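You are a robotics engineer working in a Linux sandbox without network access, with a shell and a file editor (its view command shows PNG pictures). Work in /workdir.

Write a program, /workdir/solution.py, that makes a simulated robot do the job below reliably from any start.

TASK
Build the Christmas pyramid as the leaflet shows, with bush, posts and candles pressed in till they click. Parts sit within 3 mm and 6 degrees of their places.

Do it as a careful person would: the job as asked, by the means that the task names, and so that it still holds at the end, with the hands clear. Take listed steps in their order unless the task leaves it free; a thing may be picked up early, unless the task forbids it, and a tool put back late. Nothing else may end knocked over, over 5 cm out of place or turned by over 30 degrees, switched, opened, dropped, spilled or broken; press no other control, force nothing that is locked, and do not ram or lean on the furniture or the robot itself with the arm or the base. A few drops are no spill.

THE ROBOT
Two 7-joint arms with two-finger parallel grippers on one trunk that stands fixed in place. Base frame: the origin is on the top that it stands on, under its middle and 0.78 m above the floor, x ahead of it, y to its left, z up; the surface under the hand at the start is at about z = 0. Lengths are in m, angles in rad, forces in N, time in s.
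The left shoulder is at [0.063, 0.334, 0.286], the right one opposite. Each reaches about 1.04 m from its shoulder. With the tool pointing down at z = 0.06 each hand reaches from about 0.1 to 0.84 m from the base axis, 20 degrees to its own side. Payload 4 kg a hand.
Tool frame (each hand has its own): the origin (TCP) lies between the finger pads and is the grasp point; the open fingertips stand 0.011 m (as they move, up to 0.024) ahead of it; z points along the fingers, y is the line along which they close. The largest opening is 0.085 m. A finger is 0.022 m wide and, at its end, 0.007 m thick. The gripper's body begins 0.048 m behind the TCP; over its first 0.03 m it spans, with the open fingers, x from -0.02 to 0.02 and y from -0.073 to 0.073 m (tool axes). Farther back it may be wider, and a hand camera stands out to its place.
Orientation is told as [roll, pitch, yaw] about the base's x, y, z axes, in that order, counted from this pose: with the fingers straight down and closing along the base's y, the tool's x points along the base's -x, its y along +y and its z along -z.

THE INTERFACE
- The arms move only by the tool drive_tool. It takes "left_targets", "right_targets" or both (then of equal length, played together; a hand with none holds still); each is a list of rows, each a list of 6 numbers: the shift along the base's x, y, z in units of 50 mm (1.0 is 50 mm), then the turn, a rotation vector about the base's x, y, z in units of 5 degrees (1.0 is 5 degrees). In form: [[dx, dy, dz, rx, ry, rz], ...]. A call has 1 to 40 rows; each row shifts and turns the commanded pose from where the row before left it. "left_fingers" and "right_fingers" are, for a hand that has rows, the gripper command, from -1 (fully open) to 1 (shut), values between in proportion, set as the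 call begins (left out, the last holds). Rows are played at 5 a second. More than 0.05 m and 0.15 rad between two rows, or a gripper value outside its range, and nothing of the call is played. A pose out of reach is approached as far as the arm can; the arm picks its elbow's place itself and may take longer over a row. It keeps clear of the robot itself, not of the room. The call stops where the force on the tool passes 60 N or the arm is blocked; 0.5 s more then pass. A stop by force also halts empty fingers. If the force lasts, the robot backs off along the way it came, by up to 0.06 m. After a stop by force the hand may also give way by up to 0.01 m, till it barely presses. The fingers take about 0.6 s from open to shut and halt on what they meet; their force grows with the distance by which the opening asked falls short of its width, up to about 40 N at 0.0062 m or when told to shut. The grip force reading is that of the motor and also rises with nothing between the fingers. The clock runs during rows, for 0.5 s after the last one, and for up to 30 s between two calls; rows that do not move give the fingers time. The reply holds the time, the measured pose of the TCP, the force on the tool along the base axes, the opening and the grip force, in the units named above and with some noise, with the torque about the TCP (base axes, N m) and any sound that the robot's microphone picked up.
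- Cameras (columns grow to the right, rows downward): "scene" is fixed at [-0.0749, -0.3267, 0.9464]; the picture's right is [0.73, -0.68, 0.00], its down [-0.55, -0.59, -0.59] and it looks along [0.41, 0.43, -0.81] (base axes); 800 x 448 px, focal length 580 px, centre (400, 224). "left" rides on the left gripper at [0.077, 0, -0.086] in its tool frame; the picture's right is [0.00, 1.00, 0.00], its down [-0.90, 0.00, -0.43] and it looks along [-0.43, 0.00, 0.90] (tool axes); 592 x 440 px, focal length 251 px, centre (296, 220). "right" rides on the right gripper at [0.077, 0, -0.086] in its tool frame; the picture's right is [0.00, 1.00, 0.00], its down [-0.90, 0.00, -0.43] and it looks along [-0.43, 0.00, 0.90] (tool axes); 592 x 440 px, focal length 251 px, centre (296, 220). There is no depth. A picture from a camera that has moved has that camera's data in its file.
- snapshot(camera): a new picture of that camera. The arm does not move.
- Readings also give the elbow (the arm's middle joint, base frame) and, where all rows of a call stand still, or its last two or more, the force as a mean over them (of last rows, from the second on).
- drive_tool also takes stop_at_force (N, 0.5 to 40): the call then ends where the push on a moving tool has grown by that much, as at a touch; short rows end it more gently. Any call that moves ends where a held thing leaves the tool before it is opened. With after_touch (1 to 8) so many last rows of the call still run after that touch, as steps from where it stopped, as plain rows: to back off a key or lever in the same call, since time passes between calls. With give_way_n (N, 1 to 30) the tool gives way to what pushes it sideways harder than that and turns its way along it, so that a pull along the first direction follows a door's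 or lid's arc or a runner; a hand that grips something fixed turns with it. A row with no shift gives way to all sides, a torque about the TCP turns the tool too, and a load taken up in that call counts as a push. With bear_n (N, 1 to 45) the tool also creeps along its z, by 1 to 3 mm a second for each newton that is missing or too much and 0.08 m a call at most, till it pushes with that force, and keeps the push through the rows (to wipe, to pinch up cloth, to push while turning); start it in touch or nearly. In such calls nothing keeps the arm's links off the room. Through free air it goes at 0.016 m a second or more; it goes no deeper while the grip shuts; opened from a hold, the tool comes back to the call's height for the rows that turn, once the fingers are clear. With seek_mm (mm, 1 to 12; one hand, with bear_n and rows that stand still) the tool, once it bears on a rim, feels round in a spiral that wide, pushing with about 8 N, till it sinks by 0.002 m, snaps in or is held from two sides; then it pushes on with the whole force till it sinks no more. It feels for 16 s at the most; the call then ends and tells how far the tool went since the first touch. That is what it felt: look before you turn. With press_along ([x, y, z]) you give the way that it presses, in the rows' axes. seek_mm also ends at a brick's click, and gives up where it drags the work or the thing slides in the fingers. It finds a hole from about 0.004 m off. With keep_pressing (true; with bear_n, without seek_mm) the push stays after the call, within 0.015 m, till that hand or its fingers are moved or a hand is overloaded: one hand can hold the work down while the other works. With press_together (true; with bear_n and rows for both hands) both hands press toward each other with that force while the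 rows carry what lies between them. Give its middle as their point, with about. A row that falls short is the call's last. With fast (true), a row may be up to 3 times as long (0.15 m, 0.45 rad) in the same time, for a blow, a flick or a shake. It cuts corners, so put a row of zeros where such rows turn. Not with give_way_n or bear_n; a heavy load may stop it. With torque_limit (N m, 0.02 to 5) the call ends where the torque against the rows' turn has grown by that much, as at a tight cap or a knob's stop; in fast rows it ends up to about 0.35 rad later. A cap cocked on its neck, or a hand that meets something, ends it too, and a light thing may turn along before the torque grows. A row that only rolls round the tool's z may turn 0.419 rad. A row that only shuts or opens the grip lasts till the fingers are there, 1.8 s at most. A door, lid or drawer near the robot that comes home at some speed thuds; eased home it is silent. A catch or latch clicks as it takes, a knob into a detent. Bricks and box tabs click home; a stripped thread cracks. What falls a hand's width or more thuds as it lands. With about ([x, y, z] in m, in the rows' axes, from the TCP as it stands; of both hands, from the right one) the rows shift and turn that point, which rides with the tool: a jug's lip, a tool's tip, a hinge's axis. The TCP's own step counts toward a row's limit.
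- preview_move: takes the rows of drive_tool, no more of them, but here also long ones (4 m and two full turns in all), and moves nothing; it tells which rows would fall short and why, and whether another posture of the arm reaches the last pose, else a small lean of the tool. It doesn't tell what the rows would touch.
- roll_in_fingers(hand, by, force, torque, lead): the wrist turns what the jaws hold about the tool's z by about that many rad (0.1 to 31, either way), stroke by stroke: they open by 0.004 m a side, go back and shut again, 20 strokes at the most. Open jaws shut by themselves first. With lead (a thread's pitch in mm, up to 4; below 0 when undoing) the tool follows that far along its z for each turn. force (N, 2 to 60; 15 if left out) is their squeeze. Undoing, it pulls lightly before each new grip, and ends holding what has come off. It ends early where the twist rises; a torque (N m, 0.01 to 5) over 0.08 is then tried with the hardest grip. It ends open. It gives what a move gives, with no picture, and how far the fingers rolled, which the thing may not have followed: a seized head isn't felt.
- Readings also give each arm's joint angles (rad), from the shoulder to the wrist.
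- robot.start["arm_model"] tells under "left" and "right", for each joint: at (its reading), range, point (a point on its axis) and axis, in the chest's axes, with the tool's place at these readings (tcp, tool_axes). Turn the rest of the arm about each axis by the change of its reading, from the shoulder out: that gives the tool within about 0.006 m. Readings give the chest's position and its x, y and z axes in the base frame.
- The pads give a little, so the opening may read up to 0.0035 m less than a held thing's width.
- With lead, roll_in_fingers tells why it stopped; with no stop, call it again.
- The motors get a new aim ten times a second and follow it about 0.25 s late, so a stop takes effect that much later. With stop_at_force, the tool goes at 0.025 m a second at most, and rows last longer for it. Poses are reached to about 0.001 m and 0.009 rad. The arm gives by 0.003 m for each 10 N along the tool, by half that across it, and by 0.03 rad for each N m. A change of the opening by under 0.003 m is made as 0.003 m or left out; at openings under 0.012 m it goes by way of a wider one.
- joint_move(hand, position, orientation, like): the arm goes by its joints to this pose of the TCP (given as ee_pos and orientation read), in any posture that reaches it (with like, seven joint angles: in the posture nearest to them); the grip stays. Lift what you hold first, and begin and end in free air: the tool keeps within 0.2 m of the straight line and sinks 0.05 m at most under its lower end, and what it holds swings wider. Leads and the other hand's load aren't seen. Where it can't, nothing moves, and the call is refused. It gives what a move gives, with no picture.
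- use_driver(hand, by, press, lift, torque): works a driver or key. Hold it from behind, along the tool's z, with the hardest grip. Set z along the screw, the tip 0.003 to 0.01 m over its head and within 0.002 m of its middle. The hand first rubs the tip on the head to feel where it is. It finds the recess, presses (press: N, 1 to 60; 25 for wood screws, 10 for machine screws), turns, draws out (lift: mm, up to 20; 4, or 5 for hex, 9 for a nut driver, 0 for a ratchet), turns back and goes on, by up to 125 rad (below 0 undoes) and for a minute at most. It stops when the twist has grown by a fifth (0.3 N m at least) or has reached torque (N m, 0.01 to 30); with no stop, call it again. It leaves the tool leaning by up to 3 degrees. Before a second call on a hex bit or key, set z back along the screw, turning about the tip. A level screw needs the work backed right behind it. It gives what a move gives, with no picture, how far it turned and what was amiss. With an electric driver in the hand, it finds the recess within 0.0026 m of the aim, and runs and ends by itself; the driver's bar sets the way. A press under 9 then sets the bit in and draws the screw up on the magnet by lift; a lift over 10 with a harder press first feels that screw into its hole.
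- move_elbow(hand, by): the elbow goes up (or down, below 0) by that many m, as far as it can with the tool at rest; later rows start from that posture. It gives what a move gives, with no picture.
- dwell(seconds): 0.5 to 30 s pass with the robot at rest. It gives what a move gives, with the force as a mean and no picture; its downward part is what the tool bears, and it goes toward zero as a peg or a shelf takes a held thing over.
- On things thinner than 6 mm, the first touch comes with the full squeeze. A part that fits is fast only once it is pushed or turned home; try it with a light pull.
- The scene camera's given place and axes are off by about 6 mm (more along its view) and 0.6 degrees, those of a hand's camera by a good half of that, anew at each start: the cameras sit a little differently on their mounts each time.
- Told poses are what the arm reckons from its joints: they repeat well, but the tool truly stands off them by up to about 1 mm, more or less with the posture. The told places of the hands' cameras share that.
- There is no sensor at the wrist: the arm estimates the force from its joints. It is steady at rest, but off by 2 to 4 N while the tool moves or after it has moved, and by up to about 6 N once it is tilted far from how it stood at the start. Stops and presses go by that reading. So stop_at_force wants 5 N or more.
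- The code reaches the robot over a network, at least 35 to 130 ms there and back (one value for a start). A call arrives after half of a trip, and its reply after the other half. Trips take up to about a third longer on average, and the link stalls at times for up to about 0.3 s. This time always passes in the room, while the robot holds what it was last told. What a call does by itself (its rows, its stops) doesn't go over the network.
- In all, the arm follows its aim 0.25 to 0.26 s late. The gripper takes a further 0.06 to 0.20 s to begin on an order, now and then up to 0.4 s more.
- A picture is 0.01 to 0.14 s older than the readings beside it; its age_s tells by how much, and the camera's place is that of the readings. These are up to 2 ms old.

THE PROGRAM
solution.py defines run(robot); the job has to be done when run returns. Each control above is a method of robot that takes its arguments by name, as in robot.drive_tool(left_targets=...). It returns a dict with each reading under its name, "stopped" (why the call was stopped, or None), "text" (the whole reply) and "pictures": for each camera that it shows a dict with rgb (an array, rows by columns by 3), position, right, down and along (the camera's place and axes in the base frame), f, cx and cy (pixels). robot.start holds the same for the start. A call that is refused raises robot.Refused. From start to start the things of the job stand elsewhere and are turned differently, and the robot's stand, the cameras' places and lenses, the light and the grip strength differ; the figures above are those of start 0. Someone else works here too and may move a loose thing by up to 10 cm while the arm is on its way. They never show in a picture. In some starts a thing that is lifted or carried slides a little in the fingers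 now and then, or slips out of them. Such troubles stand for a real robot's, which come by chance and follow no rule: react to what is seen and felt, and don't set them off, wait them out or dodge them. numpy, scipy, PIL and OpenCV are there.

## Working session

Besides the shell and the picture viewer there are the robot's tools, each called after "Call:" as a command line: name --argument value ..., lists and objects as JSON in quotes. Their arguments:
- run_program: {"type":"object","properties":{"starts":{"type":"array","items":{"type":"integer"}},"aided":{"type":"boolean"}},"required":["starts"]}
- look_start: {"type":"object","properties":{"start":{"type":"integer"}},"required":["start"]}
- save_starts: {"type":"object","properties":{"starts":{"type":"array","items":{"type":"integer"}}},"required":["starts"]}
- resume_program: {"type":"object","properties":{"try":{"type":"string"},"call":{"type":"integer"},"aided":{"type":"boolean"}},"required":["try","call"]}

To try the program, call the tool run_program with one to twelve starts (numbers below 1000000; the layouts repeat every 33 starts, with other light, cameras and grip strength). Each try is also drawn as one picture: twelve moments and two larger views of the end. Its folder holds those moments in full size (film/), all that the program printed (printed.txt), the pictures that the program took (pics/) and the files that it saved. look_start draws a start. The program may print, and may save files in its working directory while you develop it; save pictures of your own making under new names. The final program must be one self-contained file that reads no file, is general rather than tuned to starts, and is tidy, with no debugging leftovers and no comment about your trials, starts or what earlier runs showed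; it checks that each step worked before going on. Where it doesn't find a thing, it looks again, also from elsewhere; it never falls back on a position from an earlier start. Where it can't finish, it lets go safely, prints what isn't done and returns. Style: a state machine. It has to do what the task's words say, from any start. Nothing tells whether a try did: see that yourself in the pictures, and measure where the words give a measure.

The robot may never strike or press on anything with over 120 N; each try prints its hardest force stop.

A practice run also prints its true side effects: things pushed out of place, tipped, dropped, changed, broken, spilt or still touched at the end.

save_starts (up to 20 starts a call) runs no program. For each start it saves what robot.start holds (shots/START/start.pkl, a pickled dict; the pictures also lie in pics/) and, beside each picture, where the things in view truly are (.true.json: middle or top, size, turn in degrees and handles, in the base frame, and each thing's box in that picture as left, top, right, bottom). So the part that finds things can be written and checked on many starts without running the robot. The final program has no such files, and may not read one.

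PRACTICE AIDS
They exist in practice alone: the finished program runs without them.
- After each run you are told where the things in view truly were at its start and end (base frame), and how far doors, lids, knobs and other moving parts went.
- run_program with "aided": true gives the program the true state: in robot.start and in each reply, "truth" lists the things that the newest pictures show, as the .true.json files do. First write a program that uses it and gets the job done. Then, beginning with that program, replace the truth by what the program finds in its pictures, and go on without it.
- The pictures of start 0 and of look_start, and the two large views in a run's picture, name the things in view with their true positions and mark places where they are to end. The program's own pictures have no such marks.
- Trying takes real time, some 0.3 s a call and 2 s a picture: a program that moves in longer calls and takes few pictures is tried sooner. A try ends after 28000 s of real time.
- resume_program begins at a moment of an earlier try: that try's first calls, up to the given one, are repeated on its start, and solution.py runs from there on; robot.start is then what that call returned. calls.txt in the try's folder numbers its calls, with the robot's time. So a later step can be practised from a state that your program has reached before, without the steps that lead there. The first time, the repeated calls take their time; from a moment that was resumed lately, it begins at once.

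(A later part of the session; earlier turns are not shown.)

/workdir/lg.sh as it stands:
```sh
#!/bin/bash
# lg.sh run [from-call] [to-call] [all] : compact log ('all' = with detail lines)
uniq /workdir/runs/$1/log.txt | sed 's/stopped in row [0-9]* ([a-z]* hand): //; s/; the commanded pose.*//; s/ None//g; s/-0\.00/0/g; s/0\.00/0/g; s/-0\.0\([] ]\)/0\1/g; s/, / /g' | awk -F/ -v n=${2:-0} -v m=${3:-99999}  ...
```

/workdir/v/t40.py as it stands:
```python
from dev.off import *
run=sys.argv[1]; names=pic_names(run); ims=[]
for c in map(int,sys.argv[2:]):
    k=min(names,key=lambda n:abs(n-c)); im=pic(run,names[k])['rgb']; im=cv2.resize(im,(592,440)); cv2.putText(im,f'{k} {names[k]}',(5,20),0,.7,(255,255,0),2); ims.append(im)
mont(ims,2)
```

View /workdir/v/a.jpg

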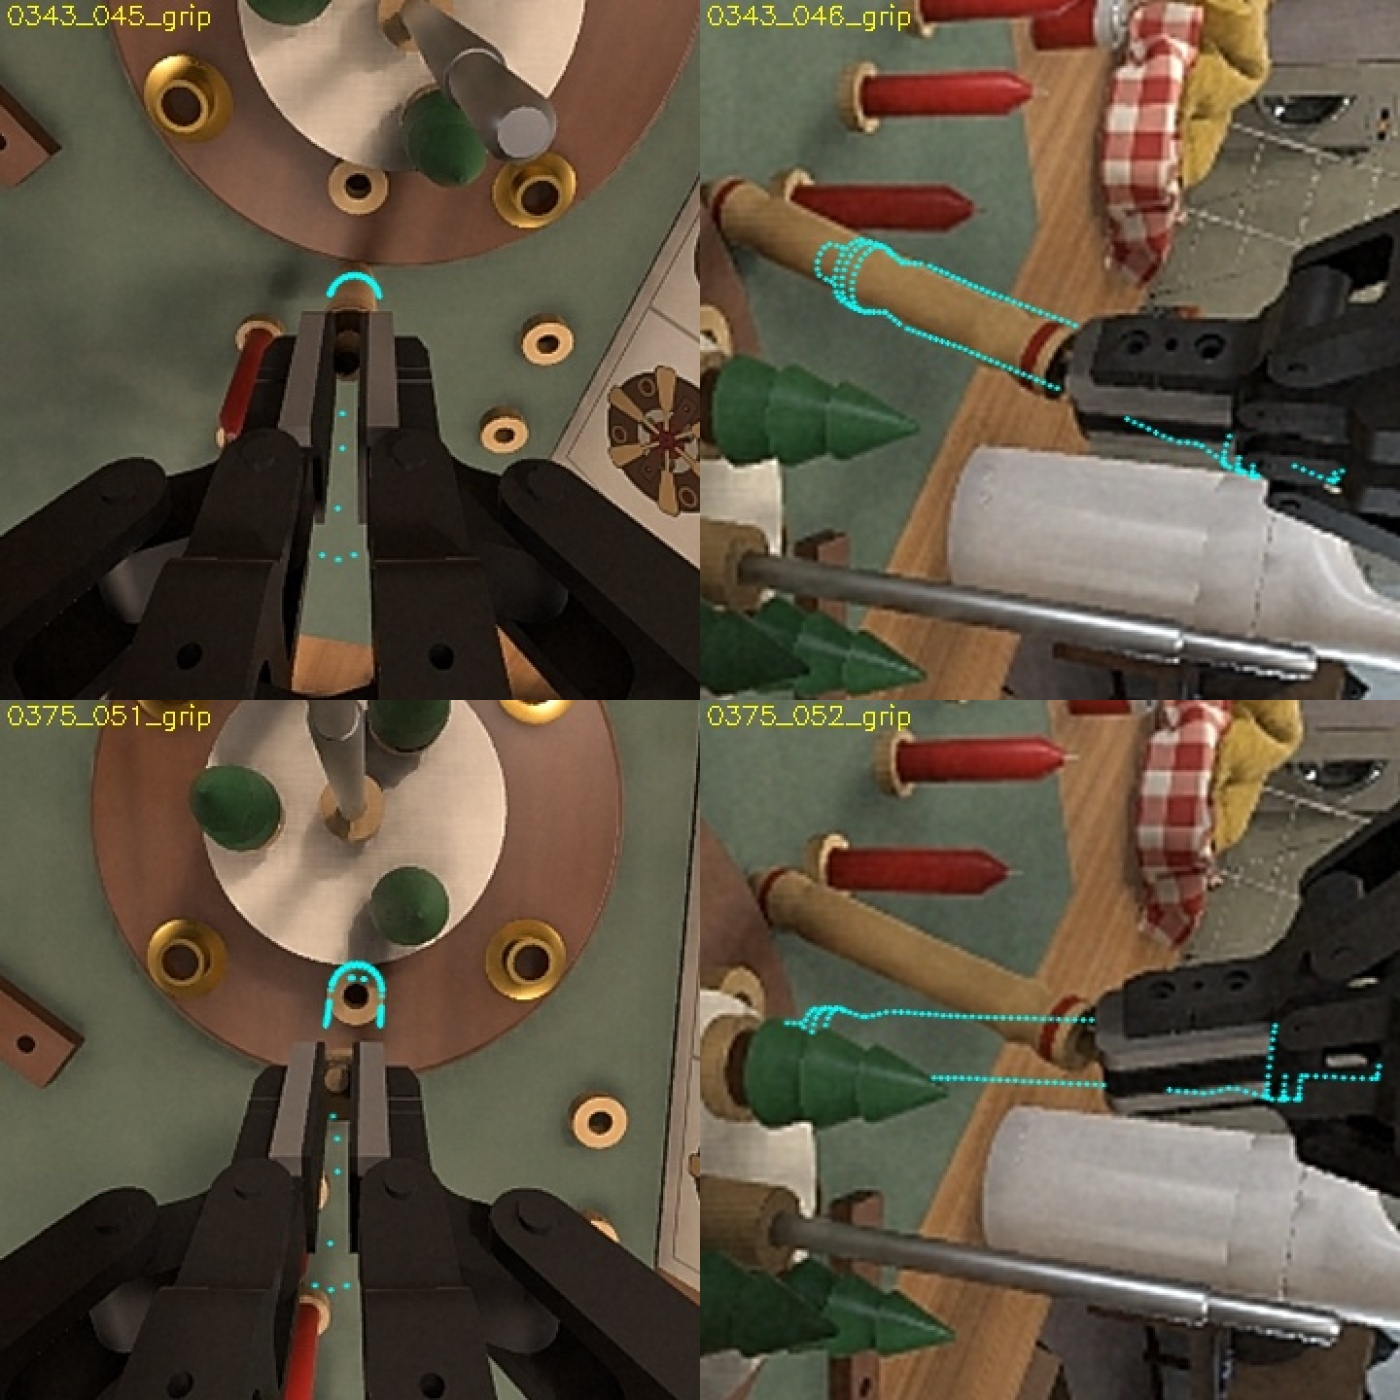

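```bash
cd /workdir && echo $PYTHONPATH; head -3 v/t31.py; sed -i '1s|.*|import sys; sys.path.insert(0,"/workdir")\nfrom dev.off import *|' v/t40.py; python3 v/t40.py 029_start81 382 392 434 436
```

```text
exec(open('/workdir/dev/mc.py').read().replace("if __name__=='__main__'","if 0"))
for a in sys.argv[1:]:
    run,n=a.split(':'); job,st=ck(run,int(n))
```

View /workdir/v/a.jpg

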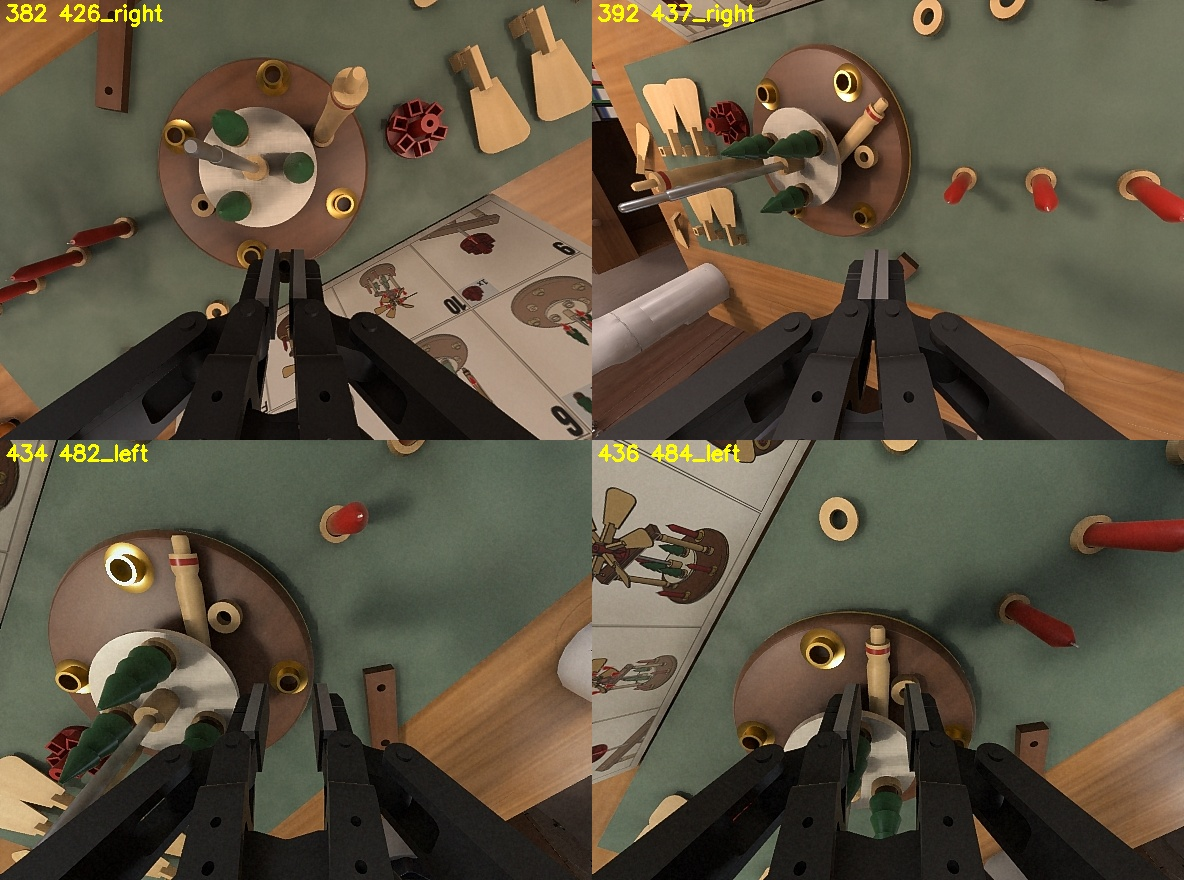

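```bash
cd /workdir && ./lg.sh 029_start81 554 2000 | grep -v holder | cut -c1-150 | head -60; echo; tail -3 runs/029_start81/printed.txt | cut -c1-300
```

```text
554/991 FAILED GRASP the beam slipped out
561/1004 seat? spindle 0 False 0.08 105.21 [0.05 -0.16 0 0.58 0.23 -0.01] 
561/1004 turntable 0.12 363.00 [358.7 -79.2 56.5 -1.4 0.2 -31.8] 
561/1004 seat? turntable 0 False 0.09 334.49 [-0.93 -0.14 0.18 1.16 -1.49 1.81] 
561/1004 seat? spruce 1 False 0.20 122.18 [-0.14 0.44 0.39 0.18 1.10 -0.01] 
561/1004 seat? spruce 2 False 0.09 193.28 [-0.77 0.13 0.50 -0.83 1.43 -0.01] 
561/1004 seat? spruce 0 False 0.10 120.16 [1.73 -0.60 0.14 0.37 0.76 -0.01] 
561/1004 found beam (0.90 0.44) ((203 -173 9 -2 0 -101))
569/1029 seat? spindle 0 False 0.10 346.62 [-0.66 0.31 0.42 0.54 0.78 -0.01] 
569/1029 turntable 0.14 965.33 [359.2 -81.1 56.8 -0.6 -0.2 -76.3] 
569/1029 seat? turntable 0 False 0.13 859.49 [0.3 -0.3 -3.3 0 1.2 0.2] 
569/1029 stuck? 0.14 [358.4 -80.7 95.2 -1.6 1.6 -56.4]
569/1029 seat? spruce 1 False 0.16 350.80 [-2.43 -0.12 0.27 1.00 2.42 -0.01] 
569/1029 stuck? 0.18 [371.1 -48.3 70.5 -6.4 4.6 -59.8]
569/1029 seat? spruce 2 False 0.07 359.81 [-0.45 -0.63 -0.66 0.15 -1.24 0] 
569/1029 stuck? 0.10 [322.1 -79.8 69.0 -2.2 4.6 -59.7]
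569/1029 seat? spruce 0 False 0.11 399.40 [-1.84 -1.20 1.50 2.43 -2.29 -0.05] 
569/1029 stuck? 0.12 [374.3 -111.7 77.1 -4.6 -2.4 -59.5]
569/1029 found turntable (0.22 0.21) ((556 -245 3 3 0 21))
569/1029 found spruce (0.72 0.69 0.68) ((481 33 23 -163 84 -84) (463 0 23 137 82 171) (422 107 24 -178 83 -179))
590/1079 seat? spindle 0 False 0.11 491.50 [-1.00 0.80 -0.88 0.27 0.50 0.01] 
590/1079 stuck? 0.13 [360.1 -74.9 46.3 1.0 -0.3 0.0]
590/1079 turntable 0.10 1542.19 [360.2 -78.5 57.3 0.6 -0.3 -105.8] 
590/1079 seat? turntable 0 False 0.08 1589.87 [0.09 -0.21 -0.44 -1.58 1.08 -1.42] 
590/1079 stuck? 0.12 [361.3 -81.8 195.6 -0.6 -4.7 -60.7]
590/1079 found turntable (0.19 0.17) ((488 -239 8 0 0 1))
590/1079 found spindle (0.41 0.35) ((605 -173 7 11 6 1))
590/1079 found spindle (0.62 0.60) ((511 55 8 72 84 -18))
598/1117 found turntable (0.15 0.13) ((510 -213 17 10 -16 50))
619/1154 found turntable (0.20 0.15) ((488 -239 8 0 0 1))
640/1196 found turntable (0.21 0.14) ((488 -240 9 0 0 120))
661/1239 found turntable (0.20 0.20) ((625 -292 12 0 16 51))
661/1239 said no way to take a spindle to its place

  state = getattr(self, "on_" + (state if self.strain < 1.1 else State.FINISH).name.lower())()
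not done: spindle, turntable, spruce, spruce, spruce, beam, candle, candle, candle, candle, hub, vane, vane, vane, vane, vane, vane
cpu 218 real 1844
```

```bash
cd /workdir && ./lg.sh 029_start89 715 760 all | grep -v 'flip?' | head -50; sed -n '730,742p' runs/029_start89/calls.txt
```

```text
715/1142 ~foot 0.61 475.78 [360.5 121.7 9.5 0 -0.1 0.4]
716/1146 ~onlooker (319 -45 306 -65 0 -169)
717/1146 ~register 0.69 263.36 [0.50 -1.29 -1.12 0 0 -0.02]
717/1146 ~hub 0.61 1351.87 [360.3 121.8 184.0 0.1 -0.4 120.8] 
717/1146 ~grip 0.57 280.98 [-0.37 -1.49 -0.49 -0.95 0.60 -0.05] slid 0.58 [0.75 0.02 -1.31 2.55 -2.17 -0.03] was  now 
717/1146 ~-- INSERT cpu 132 real 1729
718/1149 ~  miss [0.03 0.15 0]
719/1150 ~    sink 4.50 lag -0.20 [0.20 0.60 -0.90]
720/1151 ~    sink 9.00 lag 0 [0.90 1.00 -0.80]
721/1152 ~    sink 13.50 lag -0.20 [0.20 0.80 -0.50]
722/1153 ~    sink 16.97 lag 1.57 [0.10 1.10 2.20]
723/1154 ~  in 16.97 hop [0 0] left 1.57 off [0.38 -0.96 0.12]
727/1157 ~register 0.71 264.64 [0.59 -1.40 -1.03 0 0 -0.02]
727/1157 ~hub 0.60 839.03 [360.0 121.7 184.2 -0.6 0.1 120.4] 
727/1157 ~seat? vane 1 True 0.75 348.41 [-1.76 -0.40 1.02 -1.17 1.36 0.44] 
727/1157 FITTED vane 1  askew 0
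727/1157 ~-- CHOOSE cpu 133 real 1746
727/1157 ~cost 3.71 0.37 1.34
727/1157 PLAN vane left seat 4 cost 0.37 1.34 grasp (14 -15 34 -44 0 180) take (217 576 35 -13 -9 16) 29 put (396 122 231 0 -5 -180) 24
733/1173 ~close 0.72 155.09 moved [-0.48 -0.49 1.33 -0.89 -0.48 -0.38] 
735/1175 ~close 0.74 487.87 moved [-0.85 -0.49 0.96 -1.41 0.52 -0.28] 
738/1179   ! drive_tool the force on the tool passed its limit at 60 N (the readings are from after the stop)
738/1179 ~grasped 13.10 of 13.00 [0.15 -0.28 -0.31 -0.17 -0.35 0.05] [0.10 -2.00 0.30]
739/1180 REPLAN 0.41 (175 -149 47 -12 -11 -157)
745/1196 ~    sink 4.50 lag -0.30 [-0.30 0.40 1.10]
746/1197 ~    sink 9.00 lag 0.10 [-0.80 0 1.40]
747/1198 ~    sink 13.50 lag -0.20 [0.20 0 1.90]
748/1199 ~    sink 16.00 lag -0.10 [0.30 -0.60 1.60]
750/1202 ~-- CHOOSE cpu 134 real 1781
750/1202 ~cost 2.93 0.93 1.10
750/1202 PLAN vane left seat 4 cost 0.93 1.10 grasp (19 0 41 0 -12 180) take (172 -132 43 34 -21 -164) 24 put (398 122 231 0 -11 -180) 18
753/1211 close 0.01 104.62 moved [-2.4 -5.0 6.6 -1.1 3.3 3.7] 
753/1211 ~said approach: the vane is not where it was
753/1211 FAILED APPROACH the vane is not where it was
753/1211 ~-- RECOVER cpu 136 real 1789
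759/1227 ~-- FIND cpu 136 real 1801
759/1227 ~foot 0.68 235.59 [359.0 121.6 9.4 0 -0.1 0.3]
759/1227 found vane (0.35 0.34) ((385 -302 2 92 -17 169))
759/1227 found vane holder (0.28 0.21 0.19) 
730 1166.2 s drive_tool
731 1172.1 s joint_move
732 1173.3 s drive_tool
733 1173.4 s snapshot
734 1175.1 s drive_tool
735 1175.2 s snapshot
736 1176.3 s drive_tool
737 1178.3 s drive_tool
738 1179.3 s drive_tool
739 1180.8 s drive_tool
740 1183.2 s drive_tool
741 1187.1 s joint_move
742 1190.9 s joint_move
```

```bash
cd /workdir; cat dev/drops.py; ls runs | cut -d_ -f1 | uniq -c | tr '\n' ' '
```

```text
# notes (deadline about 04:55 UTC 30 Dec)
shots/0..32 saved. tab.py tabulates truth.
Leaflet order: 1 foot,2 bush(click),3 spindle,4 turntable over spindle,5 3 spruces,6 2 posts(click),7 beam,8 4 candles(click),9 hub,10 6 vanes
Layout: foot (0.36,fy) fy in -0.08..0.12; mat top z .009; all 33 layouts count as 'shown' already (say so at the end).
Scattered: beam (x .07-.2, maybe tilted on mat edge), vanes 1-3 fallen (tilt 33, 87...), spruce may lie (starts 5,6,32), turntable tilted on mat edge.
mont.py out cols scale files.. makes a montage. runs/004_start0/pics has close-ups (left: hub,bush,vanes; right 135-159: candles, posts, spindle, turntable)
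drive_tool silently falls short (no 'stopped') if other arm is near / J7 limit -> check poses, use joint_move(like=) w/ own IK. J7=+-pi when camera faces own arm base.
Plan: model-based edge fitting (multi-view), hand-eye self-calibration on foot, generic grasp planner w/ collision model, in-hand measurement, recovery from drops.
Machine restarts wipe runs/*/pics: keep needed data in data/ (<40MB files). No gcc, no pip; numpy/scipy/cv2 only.
Source is in src/*.py (concatenated by build.sh into solution.py); experiments in dev/
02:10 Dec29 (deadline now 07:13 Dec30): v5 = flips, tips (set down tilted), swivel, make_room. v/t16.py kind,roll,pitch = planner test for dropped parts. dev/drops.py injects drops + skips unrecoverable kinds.
run 020 (v5 + drops, aided; 18 22 25 1 4 6 9 16 24 27): 22,9,24 ok; 25 endless loop (needs global loop guard)
10:15 Dec29 findings of 020 (ev.sh RUN = events): N1 joint_move 'found no way' storms (6@130, 9@444, 24@185); N2 start 6 lying spruce (.264,-.527) in clutter zone; N3 APPROACH no clear way for tilted stances; N4 FLATTEN stalls on mat (18@839) + applied to upsi
 D1 false positives (beam on edge; low-count fits); D2 lying candle/post flip oscillates (6@711); D3 steep candle insert fails (6@800); D4 lost parts: candle 18@579, turntable on foot 16@150, hub 27@776, beam 25@440; 4@388 force stops
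021: at wrist q6~0 the robot gives false 60-76N force stops and refuses joint_move -> never flip the wrist

## v6 (29 Dec ~11:00)
no flipped wrist; pre-split joint moves; time/detour budget (strain); silhouette flip test; settled(); flatten via APPROACH with room check; LEEWAYS for parts in clutter; make_room fixed.

# practice only: let parts fall on the way, to try the recovery
import random
DROP = dict(p=0.22, done=set(), armed=None, rng=random.Random(), kinds=None)
def let_fall(hand):
    part = hand.load; DROP['armed'] = None
    log('DROP', part.kind.name, eul(hand.held))
    hand.link.call('drive_tool', **{hand.name + '_targets': [[0] * 6] * 3, hand.name + '_fingers': 1 - 2 * (hand.opening + 0.012) / WIDEST})
    hand.shut()
_mj = Hand.move_joints
def move_joints(self, goal, joints):
    if self.load and DROP['armed'] is self.load:
        DROP['armed'] = None
        share = DROP['rng'].random() ** 1.5 * 0.95
        if share > 0.08:
            q = self.joints + share * (joints - self.joints); _mj(self, self.arm.forward(q)[2], q)
        let_fall(self)
    return _mj(self, goal, joints)
Hand.move_joints = move_joints
_grasp = Job.on_grasp
def on_grasp(self):
    state = _grasp(self); k = self.part.kind.name; n = sum(bool(t.parent) for t in self.world.things)
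    if n not in DROP['done'] and DROP['rng'].random() < DROP['p'] * (1.5 if self.part.kind.count == 1 else 1): DROP['armed'] = self.part
    DROP['done'].add(n)
    return state
Job.on_grasp = on_grasp
# go on with the other steps where one cannot be done
SKIP = set()
NEEDS = {BUSH: (SPINDLE, TURNTABLE, SPRUCE, BEAM, HUB, VANE), SPINDLE: (TURNTABLE, SPRUCE, BEAM, HUB, VANE), TURNTABLE: (SPRUCE,), POST: (BEAM,), HUB: (VANE,)}
_undone, _missing, _finish = Job.undone, World.missing, Job.on_finish
Job.undone = lambda self: [k for k in _undone(self) if k not in SKIP]
World.missing = lambda self, kind: 0 if kind in SKIP else _missing(self, kind)
def on_finish(self):
    left = self.undone()
    if left and not self.quitting and self.world.mat and not self.hand.load:
        log('SKIP', left[0].name); builtins.print('skipped', left[0].name); SKIP.update((left[0], *NEEDS.get(left[0], ()))); self.searches = 0
        return State.CHOOSE
    return _finish(self)
Job.on_finish = on_finish
      1 003       1 004       1 005       6 006       1 007       1 008       2 009       2 010       1 011       1 012       1 013       3 014       1 015       1 016       1 017       4 018       8 019      10 020       1 021      12 022      12 023       1 024      12 025       1 026       1 027       1 028      12 029 
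```

```bash
cd /workdir && cat src/40_parts.py src/45_gripper.py src/58_search.py
```

```text
# ---------------------------------------------------------------- the kit (sizes in mm, origin under the middle)

MAT_TOP = 9 * MM
POST_SOCKETS = [(0, 68), (0, -68)]
CANDLE_CUPS = [(69.4, 54.2), (69.4, -54.2), (-69.4, 54.2), (-69.4, -54.2)]
SPRUCE_RINGS = [tuple(36 * c[:2]) for c in circle(3)]
VANE_SOCKETS = [pose(20 * MM * c, turn(Z * k * 60 * DEG)) for k, c in enumerate(circle(6))]
BLADE_FRAME = pose((0, 0, 19.3 * MM), turn(X * 30 * DEG))
BLADE = [(29.8, 11.2), (88, 21.2), (93.7, 19.7), (98, 15.7), (100, 10.5)]


def end_for_end(length):
    return pose(length * MM * Z, turn(X * math.pi))


@dataclass(eq=False)
class Kind:
    name: str
    shape: Shape
    count: int
    folds: int                  # turns about z that look alike; 0 for a round thing
    rests: tuple = ((0, 0),)    # roll and pitch in degrees at which it can lie on a level top
    spares: tuple = ((0, 0),)   # those at which it is set down to be gripped anew
    tips: tuple = ()            # those from which it falls the right way up
    flip: np.ndarray = None     # the half turn after which it looks much the same

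    def turns(self, round_steps=24):
        count = self.folds or round_steps
        return [pose(rotation=turn(Z * k * 2 * math.pi / count)) for k in range(count)]


FOOT = Kind("foot", Shape(
    [Round("brass", 0, 5.7, 110, rims=(False, True)), Round("dark", 5.7, 20, 108, 105, rims=(False, True)),
     Round("dark", 20, 28, 14.5, bore=10.1)]
    + [Round("wood", 20, 30, 11.6, bore=4.9, at=at) for at in POST_SOCKETS]
    + [Round("brass", 20, 31, 9.6, bore=6.9, at=at) for at in CANDLE_CUPS]
    + [Round("brass", 20, 22, 11.5, 16.5, at=at, rims=(False, True)) for at in CANDLE_CUPS], 2.5, "dark"), 1, 2)
BUSH = Kind("bush", Shape([Round("brass", 0, 3, 9.9, rims=(True, False)),
                           Round("brass", 3, 23, 9.9, bore=3.8, rims=(False, True))], 1.5),
            1, 0, rests=((0, 0), (0, 90)), spares=((0, 0), (0, 90)), tips=((0, 20),), flip=end_for_end(23))
SPINDLE = Kind("spindle", Shape([Round("steel", 0, 152.5, 3.65), Round("steel", 22, 25, 9),
                                 Round("steel", 152.5, 176, 2.4)], 1.5),
               1, 0, rests=((0, 0), (0, 92.5)), spares=((0, 92.5),))
TURNTABLE = Kind("turntable", Shape(
    [Round("white", 0, 6, 52), Round("wood", 6, 28, 10, bore=3.9)]
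    + [Round("wood", 6, 12, 12.5, bore=9.2, at=at) for at in SPRUCE_RINGS], 2, "white"), 1, 3)
SPRUCE = Kind("spruce", Shape([Round("dark", 0, 13, 8.4), Round("green", 13, 26, 12.6, 8.3),
                               Round("green", 26, 39, 11.2, 5.6), Round("green", 39, 58, 8.3, 0.6)], 1.5),
              3, 0, rests=((0, 0), (0, 97)), spares=((0, 0), (0, 97)))
POST = Kind("post", Shape(
    [Round("wood", 0, 10, 4.6), Round("wood", 10, 12.8, 8.35, rims=(True, False)), Round("red", 12.8, 16.3, 8.6)]
    + turned("wood", [(16.3, 8.35), (23.5, 6.5), (31, 8.2), (50, 7.4), (92, 7.4), (111.5, 8.1), (117, 6.5), (124.9, 8.35)])
    + [Round("red", 124.9, 128.4, 8.6), Round("wood", 128.4, 131.6, 8.35, rims=(False, True)),
       Round("wood", 131.6, 147, 3.2)]),
    2, 0, rests=((0, 0), (0, 90)), spares=((0, 90),), flip=end_for_end(141.2))
BEAM = Kind("beam", Shape([Prism("dark", rect(-85, 85, -13, 13), 0, 11)]
                          + [Round("dark", 10, 11, r, at=(x, 0), rims=(False, True))
                             for x, r in ((-68, 3.8), (0, 4.5), (68, 3.8))]),
            1, 2, rests=((0, 0), (0, 9)))
CANDLE = Kind("candle", Shape([Round("red", 0, 62.5, 6.8, rims=(True, False)),
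                               Round("red", 62.5, 70, 6.8, 2, rims=(False, False))], 1.5),
              4, 0, rests=((0, 0), (0, 90)), spares=((0, 0), (0, 90)), flip=end_for_end(68))
HUB = Kind("hub", Shape(
    [Round("red", 0, 6, 29), Round("red", 6, 36, 8.6, bore=3.0)]
    + [Prism("red", rect(-7.4, 7.4, -6.4, 6.4), 6, 18, frame, rect(-5.3, 5.3, -4.25, 4.25)) for frame in VANE_SOCKETS],
    1.5), 1, 6, rests=((0, 0), (0, 92), (0, 137)), tips=((0, 25), (0, 45)))
VANE = Kind("vane", Shape(
    [Prism("wood", rect(-5, 5, -3.9, 3.9), 0, 13), Prism("wood", rect(-5, 35.7, -3.95, 3.95), 13, 24.1),
     Prism("wood", [(x, -y) for x, y in BLADE] + BLADE[::-1], -0.7, 0.7, BLADE_FRAME)],
    1.5), 6, 1, rests=((0, 2.5), (-32, 11), (-50, 4), (-68, 0), (-87, -8), (94, -8), (150, 0)), spares=((-32, 11),),
    tips=((-15, 60), (-15, -60), (-15, 76)), flip=BLADE_FRAME @ end_for_end(0) @ inverse(BLADE_FRAME))
VANE_HOLDER = Kind("vane holder", Shape([Prism("wood", rect(-8.2, 8.2, -7.4, 7.4), 0, 12, None, rect(-5.2, 5.2, -4.2, 4.2))],
                                        1.5), 6, 2)
STANDS = {kind: Shape([Round("wood", 0, height, radius)])
          for kind, height, radius in ((SPINDLE, 16, 12), (POST, 9, 12), (CANDLE, 7, 11.6))}


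@functools.cache
def stood(kind):
    """A slim part together with the stand that it comes in."""
    return Kind(kind.name, Shape(kind.shape.solids + STANDS[kind].solids, 2, kind.shape.main_paint), kind.count, 0)

# ---------------------------------------------------------------- the hand (tool frame)

LENS = pose((0.0768, 0.0, -0.0858), np.array([[0, -0.9026, -0.4305], [1, 0, 0], [0, -0.4305, 0.9026]]))
WIDEST = 0.085
SIDEWAYS = pose(rotation=np.array([Y, Z, X]).T)


def fingertip(opening):
    """How far the fingertips stand ahead of the TCP."""
    return math.sqrt(0.0565 ** 2 - (opening / 2 - 0.005) ** 2) - 0.0322


def bar(a, b, radius):
    """The outline of a link between two pivots."""
    along = unit(np.subtract(b, a)) * radius
    side = np.array([-along[1], along[0]])
    corners = [(-1, -0.5), (-0.5, -1), (0.5, -1), (1, -0.5), (1, 0.5), (0.5, 1), (-0.5, 1), (-1, 0.5)]
    return [(b if u > 0 else a) + u * along + v * side for u, v in corners]


@functools.cache
def hand_solids(half):
    """The fingers, the body and the camera, with the pads `half` mm from the middle."""
    tip = fingertip(2 * half * MM) / MM
    bend = math.acos((half - 5) / 56.5) - math.acos(37.5 / 56.5) - 0.13
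    crank = (30.6 + 31.8 * math.cos(bend), -83.1 + 31.8 * math.sin(bend))
    outer, inner = (half + 25.7, tip - 51), (half + 7.8, tip - 44.6)
    fingers = []
    for frame in (SIDEWAYS, pose(rotation=turn(Z * math.pi)) @ SIDEWAYS):
        fingers += [Prism("pad", rect(half, half + 7.5, tip - 38, tip), -11, 11, frame),
                    Prism("pad", [(half + 7, tip - 48), outer, (half + 12, tip - 24), (half + 7, tip - 18)], -8, 8, frame),
                    Prism("pad", bar(crank, outer, 7), -13.5, 13.5, frame),
                    Prism("pad", bar((12.7, -76.6), inner, 6), -19.5, 19.5, frame)]
    body = [Prism("pad", rect(-20, 20, -38, 38), -80, -62), Prism("pad", rect(-31, 31, -40, 40), -100, -78),
            Round("pad", -145, -100, 40), Round("pad", -240, -145, 44), Round("pad", -350, -240, 60)]
    camera = [Prism("pad", rect(-22, 22, -16, 16), -27, 3, LENS), Prism("pad", rect(30, 70, -10, 10), -125, -100),
              Prism("pad", rect(-58, -25, -20, 20), -118, -74), Prism("pad", rect(25, 75, -49, 49), -168, -133)]
    return fingers, body, camera


@functools.cache
def hand_shape(half):
    return Shape(sum(hand_solids(half), []), 8)


def half_mm(opening):
    return round(min(opening, WIDEST) / (2 * MM))


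@functools.cache
def jaws_shape(half):
    """The part of the hand that its own camera sees."""
    fingers, body, _ = hand_solids(half)
    return Shape(fingers + body[:2], 8)


# ---------------------------------------------------------------- finding parts

TILE = 0.048
SHIFTS = np.array([(x, y, 0) for x in np.arange(-22, 23, 4) for y in np.arange(-22, 23, 4)], np.float32) * MM


def laid(shape, rotation, spot):
    """The pose of a shape turned this way, with its middle over a spot and its lowest point on it."""
    height = (shape.skin @ rotation[2]).min()
    return pose(spot - (rotation @ shape.middle) * (1, 1, 0) - height * Z, rotation)


def rest_turn(yaw, roll, pitch):
    return turn(Z * yaw) @ turn(Y * pitch * DEG) @ turn(X * roll * DEG)


@functools.cache
def lies(kind):
    """Each way in which a part can lie at the origin, finely enough for a first match."""
    out = []
    for roll, pitch in kind.rests:
        upright = (roll, pitch) == (0, 0)
        span = 2 * math.pi / (max(kind.folds, 1) if upright else 1)
        count = 1 if upright and not kind.folds else math.ceil(span * min(kind.shape.radius, 0.09) / (7 * MM))
        out += [laid(kind.shape, rest_turn(span * k / count, roll, pitch), np.zeros(3)) for k in range(count)]
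    return np.array(out)


@functools.cache
def sketch(shape, direction):
    """A few contour points, with tangents and paints, as seen from about this direction."""
    look = unit(direction if any(direction[:2]) else (0.5, 0, direction[2]))
    points, tangents, _, paints = shape.contour(shape.middle + 0.3 * look)
    length = np.cumsum(np.linalg.norm(np.cross(tangents, look), axis=1))
    picks = np.searchsorted(length, steps(40, 1) * length[-1])
    return points[picks], tangents[picks], np.searchsorted(shape.palette, paints[picks])


def tile_scores(kind, view, maps, spot):
    """How well the picture's edges agree with each lie at each shift round a spot."""
    places, camera = lies(kind), view.camera
    turns, origins = places[:, :3, :3], places[:, :3, 3] + spot
    looks = unit(np.einsum("hji,hj->hi", turns, camera[:3, 3] - origins) - kind.shape.middle)
    points, tangents, paints = map(np.array, zip(*(sketch(kind.shape, tuple(d)) for d in (4 * looks).round())))
    seen = (points @ turns.transpose(0, 2, 1) + (origins - camera[:3, 3])[:, None]) @ camera[:3, :3]
    along = tangents @ turns.transpose(0, 2, 1) @ camera[:3, :3]
    along = along[..., :2] - seen[..., :2] * along[..., 2:] / np.maximum(seen[..., 2:], 0.01)
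    heading = (np.arctan2(along[..., 0], -along[..., 1]) * HEADINGS / math.pi).round().astype(np.int32) % HEADINGS
    x, y, z = (seen[..., k, None].astype(np.float32) + (SHIFTS @ camera[:3, k]).astype(np.float32) for k in range(3))
    scale = np.float32(view.focal / 2) / np.maximum(z, np.float32(0.01))
    height, width = maps.shape[2:]
    columns = np.clip(x * scale + np.float32(view.centre[0] / 2 + 0.5), 0, width - 1).astype(np.int32)
    rows = np.clip(y * scale + np.float32(view.centre[1] / 2 + 0.5), 0, height - 1).astype(np.int32)
    layer = ((paints * HEADINGS + heading) * height).astype(np.int32)
    return maps.take((layer[..., None] + rows) * width + columns).mean(1, dtype=np.float32) / 255


def painted(shape, place, views, others=()):
    """How well the colours on a shape's visible skin agree with its paints."""
    found = [np.zeros(0)]
    for view in views:
        points, _, outward, paints = view.contour(shape, place, others)
        rim = outward.any(1)
        pixels = view.project(carry(place, points[rim]))
        inward = unit(pixels - view.project(carry(place, points[rim] + 1e-4 * outward[rim])))
        colours = view.lookup(view.rgb, pixels + 2 * inward)
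        found += [view.likeness(paint, colours[paints[rim] == paint]) for paint in shape.palette]
    found = np.concatenate(found)
    return float(found.sum() / max(len(found), 10))


def nearest_views(views, point, count):
    return sorted((v for v in views if v.shows(point)), key=lambda v: np.linalg.norm(v.camera[:3, 3] - point))[:count]


def filling(shape, view, near):
    """A measure for poses near this one: the area in square mm by which its paints outweigh others in a shape's silhouette."""
    area = (np.linalg.norm(carry(near, shape.middle) - view.camera[:3, 3]) / view.focal / MM) ** 2
    likeness = np.max([view.likeness(paint, view.rgb) for paint in shape.palette], 0)
    votes = (2 * likeness - 1) * view.free * area
    return lambda place: float(votes[view.silhouette(shape, place) > 0].sum())


def either_way(kind, fit, views, fit_from):
    """Turns a fit end for end if the views speak clearly for that."""
    fillings = [filling(kind.shape, view, fit.place) for view in views]

    def filled(place):
        return sum(measure(place) for measure in fillings)

    def merit(fit):
        return (fit.score - 0.25) * fit.count + filled(fit.place) / 10

    slides = [pose(z * MM * Z) for z in ((0,) if kind.folds or kind is BUSH else range(-9, 10))]
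    kept, flipped = (fit_from(max((place @ slide for slide in slides), key=filled)) for place in (fit.place, fit.place @ kind.flip))
    kept = max(fit, kept, key=merit)
    log('flip?', kind.name, len(views), merit(flipped) - merit(kept), (filled(flipped.place) - filled(kept.place)) / 10, detail=True)  #dev
    return flipped if merit(flipped) > merit(kept) + 4 else kept


def settled(kind, place, world):
    """The pose in which a part would rest on a level top, if it leans nearly like that."""
    lean = min((pitch * DEG for _, pitch in kind.rests), key=lambda lean: abs(lean - lean_of(place)))
    if kind is VANE or abs(lean - lean_of(place)) > 20 * DEG:
        return None
    axis, spot = math.cos(lean) * Z + math.sin(lean) * unit(level(place[:3, 2])), level(carry(place, kind.shape.middle))
    return laid(kind.shape, swing(place[:3, 2], axis) @ place[:3, :3], spot + world.floor(spot, kind) * Z)


def locate(kind, start, views, world, others=()):
    """Fits a loose part from a rough pose; it counts as resting on a level top where that fits as well."""
    shape, spread, slacks = kind.shape, [6 * MM] * 3 + [12 * DEG] * 3, (4, 3, 3, 2, 2, 1.5, 1.2, 1, 0.8)
    fit = refine(shape, start, views, spread, others, slacks)
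    sunk = -world.height(shape, fit.place)
    if sunk > 1.5 * MM:
        raised = shifted(fit.place, (sunk - 0.5 * MM) * Z)
        fit = refine(shape, raised, views, [3 * MM, 3 * MM, 0.2 * MM] + [3 * DEG] * 3, others, slacks[3:])
    rest = settled(kind, fit.place, world)
    if rest is not None:
        tilt = 0.1 * DEG + 0.01 * lean_of(rest)
        calm = [4 * MM, 4 * MM, 0.7 * MM, tilt, tilt, 6 * DEG]
        resting = refine(shape, rest, views, calm, others, slacks[3:])
        if resting.score > fit.score - 0.02:
            fit, spread = resting, calm
    if kind.flip is not None and fit.score > 0.35 and lean_of(fit.place) > 20 * DEG * (kind is not BUSH):
        fit = either_way(kind, fit, views, lambda place: refine(shape, place, views, spread, others, slacks[4:]))
    fit.score *= (0.5 + 0.5 * min(1.0, painted(shape, fit.place, views, others) / 0.7)) * min(1.0, fit.count / 50)
    return fit


def locate_in_stand(kind, stand, views, world, others):
    """Fits a slim part that may lean far in its stand."""
    pivot, spread = 4 * MM * Z, [0.7 * MM] * 3 + [3 * DEG] * 2 + [0.01 * DEG]
    leans = np.concatenate([[0 * X]] + [5 * ring * DEG * circle(6 * ring) for ring in (1, 2, 3)])
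    fits = (refine(kind.shape, nudge(stand, np.r_[0, 0, 0, lean], carry(stand, pivot)), views, spread, others,
                   (3, 2, 1.5, 1), pivot=pivot) for lean in leans)
    return locate(kind, best_fit(fits).place, views, world, others)


def overlap(shape, place, other, where):
    """Whether two shapes would stand in each other."""
    if np.linalg.norm(carry(place, shape.middle) - carry(where, other.middle)) > shape.radius + other.radius:
        return False
    points = carry(inverse(where) @ place, shape.skin[::3])
    return (other.distance(points) < 2 * MM).mean() > 0.25


def search(kind, views, box, world, others=(), count=1, known=()):
    """The best fits for a kind of part within a box (x0, x1, y0, y1) on the table, best first."""
    shape, maps, guesses = kind.shape, {}, []
    for x, y in itertools.product(np.arange(box[0] + TILE / 2, box[1] + TILE / 2, TILE),
                                  np.arange(box[2] + TILE / 2, box[3] + TILE / 2, TILE)):
        spot = np.array([x, y, np.mean([world.floor((x + dx, y + dy), kind) for dx, dy, _ in SHIFTS[::13]])])
        near = nearest_views(views, spot + 0.015 * Z, 3)
        probes = spot + np.concatenate([1.5 * SHIFTS + z * Z for z in (0.008, 0.024)])
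        if not near or np.mean([v.likeness(shape.main_paint, v.lookup(v.rgb, v.project(probes))) for v in near], 0).max() < 0.6:
            continue
        for view in near:
            if view not in maps:
                maps[view] = np.array([view.evidence(paint) for paint in shape.palette])
        scores = np.mean([tile_scores(kind, view, maps[view], spot) for view in near], 0)
        for lie in np.argsort(-scores.max(1))[:3]:
            guesses.append((scores[lie].max(), shifted(lies(kind)[lie], spot + SHIFTS[scores[lie].argmax()])))
    fits, tried = list(known), 0
    for score, place in sorted(guesses, key=lambda guess: -guess[0]):
        if score < 0.3 or tried >= 12 + 9 * count:
            break
        if not any(overlap(shape, place, *other) for other in others):
            fits.append(locate(kind, place, nearest_views(views, carry(place, shape.middle), 4), world, others))
            tried += 1
    best = []
    for fit in sorted(fits, key=lambda fit: -fit.score):
        if not any(overlap(shape, fit.place, *other) for other in [*others, *((shape, b.place) for b in best)]):
            best.append(fit)
    return best


def find_mat(views, foot):
    """The mat under the foot, as a shape and its pose."""
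    cell, size = 3 * MM, 400
    grid = foot[:3, 3] + cell * np.stack(np.broadcast_arrays(*(np.ogrid[:size, :size]), size / 2), -1) - cell * size / 2
    votes, counts = np.zeros((2, size, size))
    for view in views:
        shown = view.shows(grid)
        votes += shown * view.likeness("mat", view.lookup(view.rgb, view.project(grid)))
        counts += shown
    green = cv2.morphologyEx((votes > 0.55 * np.maximum(counts, 1)).astype(np.uint8), cv2.MORPH_OPEN, np.ones((7, 7)))
    labels, _ = ndimage.label(green | (np.linalg.norm(grid - foot[:3, 3], axis=2) < 0.14))
    points = grid[labels == labels[size // 2, size // 2]][:, :2]
    (x, y), (length, width), angle = cv2.minAreaRect((points / MM).astype(np.float32))
    slab = Shape([Prism("mat", rect(-length / 2, length / 2, -width / 2, width / 2), -20, 0)], 50)
    return slab, pose((x * MM, y * MM, MAT_TOP), turn(Z * angle * DEG))
```

```bash
cd /workdir && for r in runs/02[2359]_*; do n=$(basename $r); [ -f $r/log.txt ] || continue; ./lg.sh $n 52 | awk -v n=$n '/slipped out/ && /FAILED/{print n, $0; k=$5; w=1; next} w && /found/ && $0 ~ k && !/holder/ {if ($0 ~ /\(0\.[4-9]/) {print "      ", $0; w=0}}' | cut -c1-130; done; grep -c . /dev/null; for r in runs/02[2359]_*; do ./lg.sh $(basename $r) 52 | grep -E '^[0-9/]* grip' | awk -v n=$(basename $r) '{print n, $0}' | sed 's/was.*//' | awk '{for(i=1;i<=NF;i++) if($i=="slid") s=$(i+1); if (s>$4+0.05) print}' | cut -c1-140; done | head -40
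```

```text
022_start39 146/244 FAILED ALIGN the turntable slipped out
       155/271 found turntable (0.86 0.16) ((516 -422 6 8 -3 111))
022_start39 752/1180 FAILED SET_DOWN the vane slipped out
       761/1208 found vane (0.81 0.26) ((303 260 10 -30 3 155))
022_start44 168/353 FAILED SET_DOWN the bush slipped out
023_start69 131/255 FAILED ALIGN the turntable slipped out
       140/277 found turntable (0.81 0.16) ((429 -250 9 0 0 3))
023_start69 151/298 FAILED GRASP the turntable slipped out
       160/323 found turntable (0.80 0.14) ((429 -250 9 0 0 3))
023_start71 114/264 FAILED GRASP the bush slipped out
       123/294 found bush (0.75 0.34) ((230 283 9 0 0 0))
023_start76 66/154 FAILED ALIGN the bush slipped out
       75/177 found bush (0.45) ((342 136 36 88 82 -63))
023_start76 256/551 FAILED ALIGN the turntable slipped out
       265/578 found turntable (0.73 0.14) ((250 -117 8 0 0 106))
023_start76 799/1353 FAILED ALIGN the vane slipped out
       808/1377 found vane (0.80 0.33) ((371 321 9 -31 9 16))
023_start79 183/354 FAILED GRASP the turntable slipped out
       190/371 found turntable (0.78 0.12) ((206 -18 9 0 0 38))
023_start79 815/1326 FAILED SET_DOWN the vane slipped out
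       827/1351 found vane (0.71 0.30) ((423 0 31 150 -3 -55))
025_start56 736/1149 FAILED GRASP the vane slipped out
       745/1175 found vane (0.75 0.24) ((393 530 2 -32 9 156))
025_start56 755/1194 FAILED GRASP the vane slipped out
       764/1220 found vane (0.74 0.26) ((392 528 1 -32 9 155))
025_start58 61/134 FAILED GRASP the bush slipped out
       70/161 found bush (0.86 0.33) ((344 71 9 0 0 3))
029_start67 351/569 FAILED ALIGN the beam slipped out
       358/587 found beam (0.67 0.31) ((192 -32 9 5 0 61))
029_start81 144/262 FAILED ALIGN the turntable slipped out
       153/287 found turntable (0.87 0.17) ((527 -422 5 4 6 33))
029_start81 387/646 FAILED ALIGN the post slipped out
       397/679 found post (0.75 0.18) ((354 44 14 6 1 2))
029_start81 554/991 FAILED GRASP the beam slipped out
       561/1004 found beam (0.90 0.44) ((203 -173 9 -2 0 -101))
0
022_start41 592/895 grip 0.55 416.11 [-0.02 0.72 -0.73 2.25 0.28 -1.01] slid 0.61 [0.2 1.4 -1.2 4.1 0.9 -1.5] 
022_start59 257/450 grip 0.62 143.83 [-0.03 0.12 0.23 -0.16 0.63 -0.04] slid 0.69 [0.49 0.54 0.25 0.96 -0.71 0.59] 
023_start69 331/601 grip 0.56 269.53 [0.36 0.07 -1.03 -0.27 -0.14 0] slid 0.67 [0.42 0.03 2.36 -0.19 -0.31 0.02] 
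023_start71 634/1144 grip 0.70 122.37 [0.38 0.78 -0.15 0.55 0.35 -0.12] slid 0.77 [-2.8 -0.2 0.1 -0.5 3.8 0.1] 
023_start71 700/1242 grip 0.56 337.81 [1.0 -0.8 -1.0 -1.5 -3.2 -0.2] slid 0.66 [-0.67 -1.33 1.82 -2.35 -1.86 0.28] 
023_start73 698/1094 grip 0.61 445.54 [-1.06 -0.47 -2.32 -0.39 1.01 -0.29] slid 0.72 [-2.08 -0.38 -1.66 0.13 1.47 -0.20] 
023_start77 792/1249 grip 0.67 389.38 [1.49 -0.12 -0.92 0.53 -0.38 -0.11] slid 0.74 [1.32 -0.77 -1.00 -0.67 0.26 -0.08] 
023_start82 714/1073 grip 0.58 407.93 [-1.82 -0.08 0.38 0.91 0.63 0.03] slid 0.64 [-2.0 1.3 -0.6 3.8 1.3 -0.6] 
025_start48 349/542 grip 0.52 326.96 [0.48 0.40 -1.03 0.17 0.22 0] slid 0.66 [0.45 0.39 2.36 0.12 0.12 -0.03] 
025_start50 110/202 grip 0.62 359.25 [0.95 0.14 -0.93 0.12 -0.19 0] slid 0.68 [3.1 0.4 -1.8 0.2 -1.2 0.0] 
025_start50 769/1176 grip 0.51 310.87 [0.97 -1.50 0.85 -0.99 -1.32 -0.27] slid 0.57 [0.04 -1.11 2.29 0.86 0.80 0.73] 
025_start54 617/933 grip 0.53 281.50 [0.14 1.36 -1.10 1.51 0.45 0.82] slid 0.59 [1.40 1.46 -1.73 1.15 -1.90 0.12] 
025_start58 683/1045 grip 0.62 388.72 [0.51 -0.24 -0.70 1.36 0.16 0.02] slid 0.74 [-2.08 -0.48 0.73 1.02 1.14 -0.17] 
029_start112 234/414 grip 0.56 144.23 [1.03 -0.43 1.34 -0.14 0.40 -0.03] slid 0.62 [1.29 -0.63 1.41 -0.80 -0.44 0.01] 
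029_start63 544/827 grip 0.29 879.90 [3.2 -0.5 0 0.1 -4.5 -0.7] slid 0.60 [0.9 -0.8 5.7 0.1 0.7 0.2] 
029_start63 611/933 grip 0.47 345.15 [1.10 -0.10 1.09 2.69 0.78 -0.16] slid 0.61 [-0.5 -1.6 0.6 -1.8 3.6 -0.9] 
029_start63 619/956 grip 0.55 285.32 [-0.19 -0.10 0.74 -1.06 -0.18 -0.03] slid 0.63 [-0.9 1.1 1.6 3.2 0.3 1.0] 
029_start67 613/984 grip 0.30 262.43 [0.16 -0.62 0.63 0.80 2.21 -0.02] slid 0.46 [-1.6 -1.5 2.7 -0.3 9.5 1.1] 
029_start74 647/1006 grip 0.51 388.35 [1.39 0.81 2.68 -0.23 -1.55 -0.54] slid 0.65 [2.2 0.5 3.1 -1.4 -4.4 0.3] 
029_start74 687/1073 grip 0.58 328.97 [1.22 0.10 0.28 1.74 1.61 1.48] slid 0.68 [0.2 -0.1 0.5 0.5 3.6 0.5] 
029_start81 109/210 grip 0.54 363.16 [-0.39 -0.27 1.08 -0.33 1.83 0] slid 0.76 [0.2 -0.2 14.5 0.0 -0.4 0] 
029_start81 343/572 grip 0.10 182.22 [-0.61 -0.35 1.44 0.98 0.42 0] slid 0.35 [4.5 0.7 -0.9 1.2 -19.1 0.0] 
029_start81 353/588 grip 0.15 183.10 [-0.04 0 1.37 0.69 -0.42 0] slid 0.32 [4.2 0.4 -0.3 0.5 -18.8 0] 
029_start81 365/607 grip 0.18 189.96 [-2.32 0.08 1.10 0.73 0.47 0] slid 0.35 [4.4 1.0 -1.3 0 -16.8 0] 
029_start81 375/625 grip 0.21 174.53 [-0.53 -0.24 1.20 0.96 -1.53 0.30] slid 0.32 [2.9 0.9 2.9 -0.3 4.2 -0.1] 
029_start85 444/701 grip 0.69 129.92 [-1.69 1.02 -2.22 -0.27 1.03 0.06] slid 0.76 [1.71 1.66 -2.61 0.37 -2.43 -0.14] 
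029_start86 572/929 grip 0.64 127.11 [-0.22 0.64 -0.27 0.36 -2.28 -0.07] slid 0.72 [-3.3 -0.5 0 -0.8 0.9 0.0] 
```

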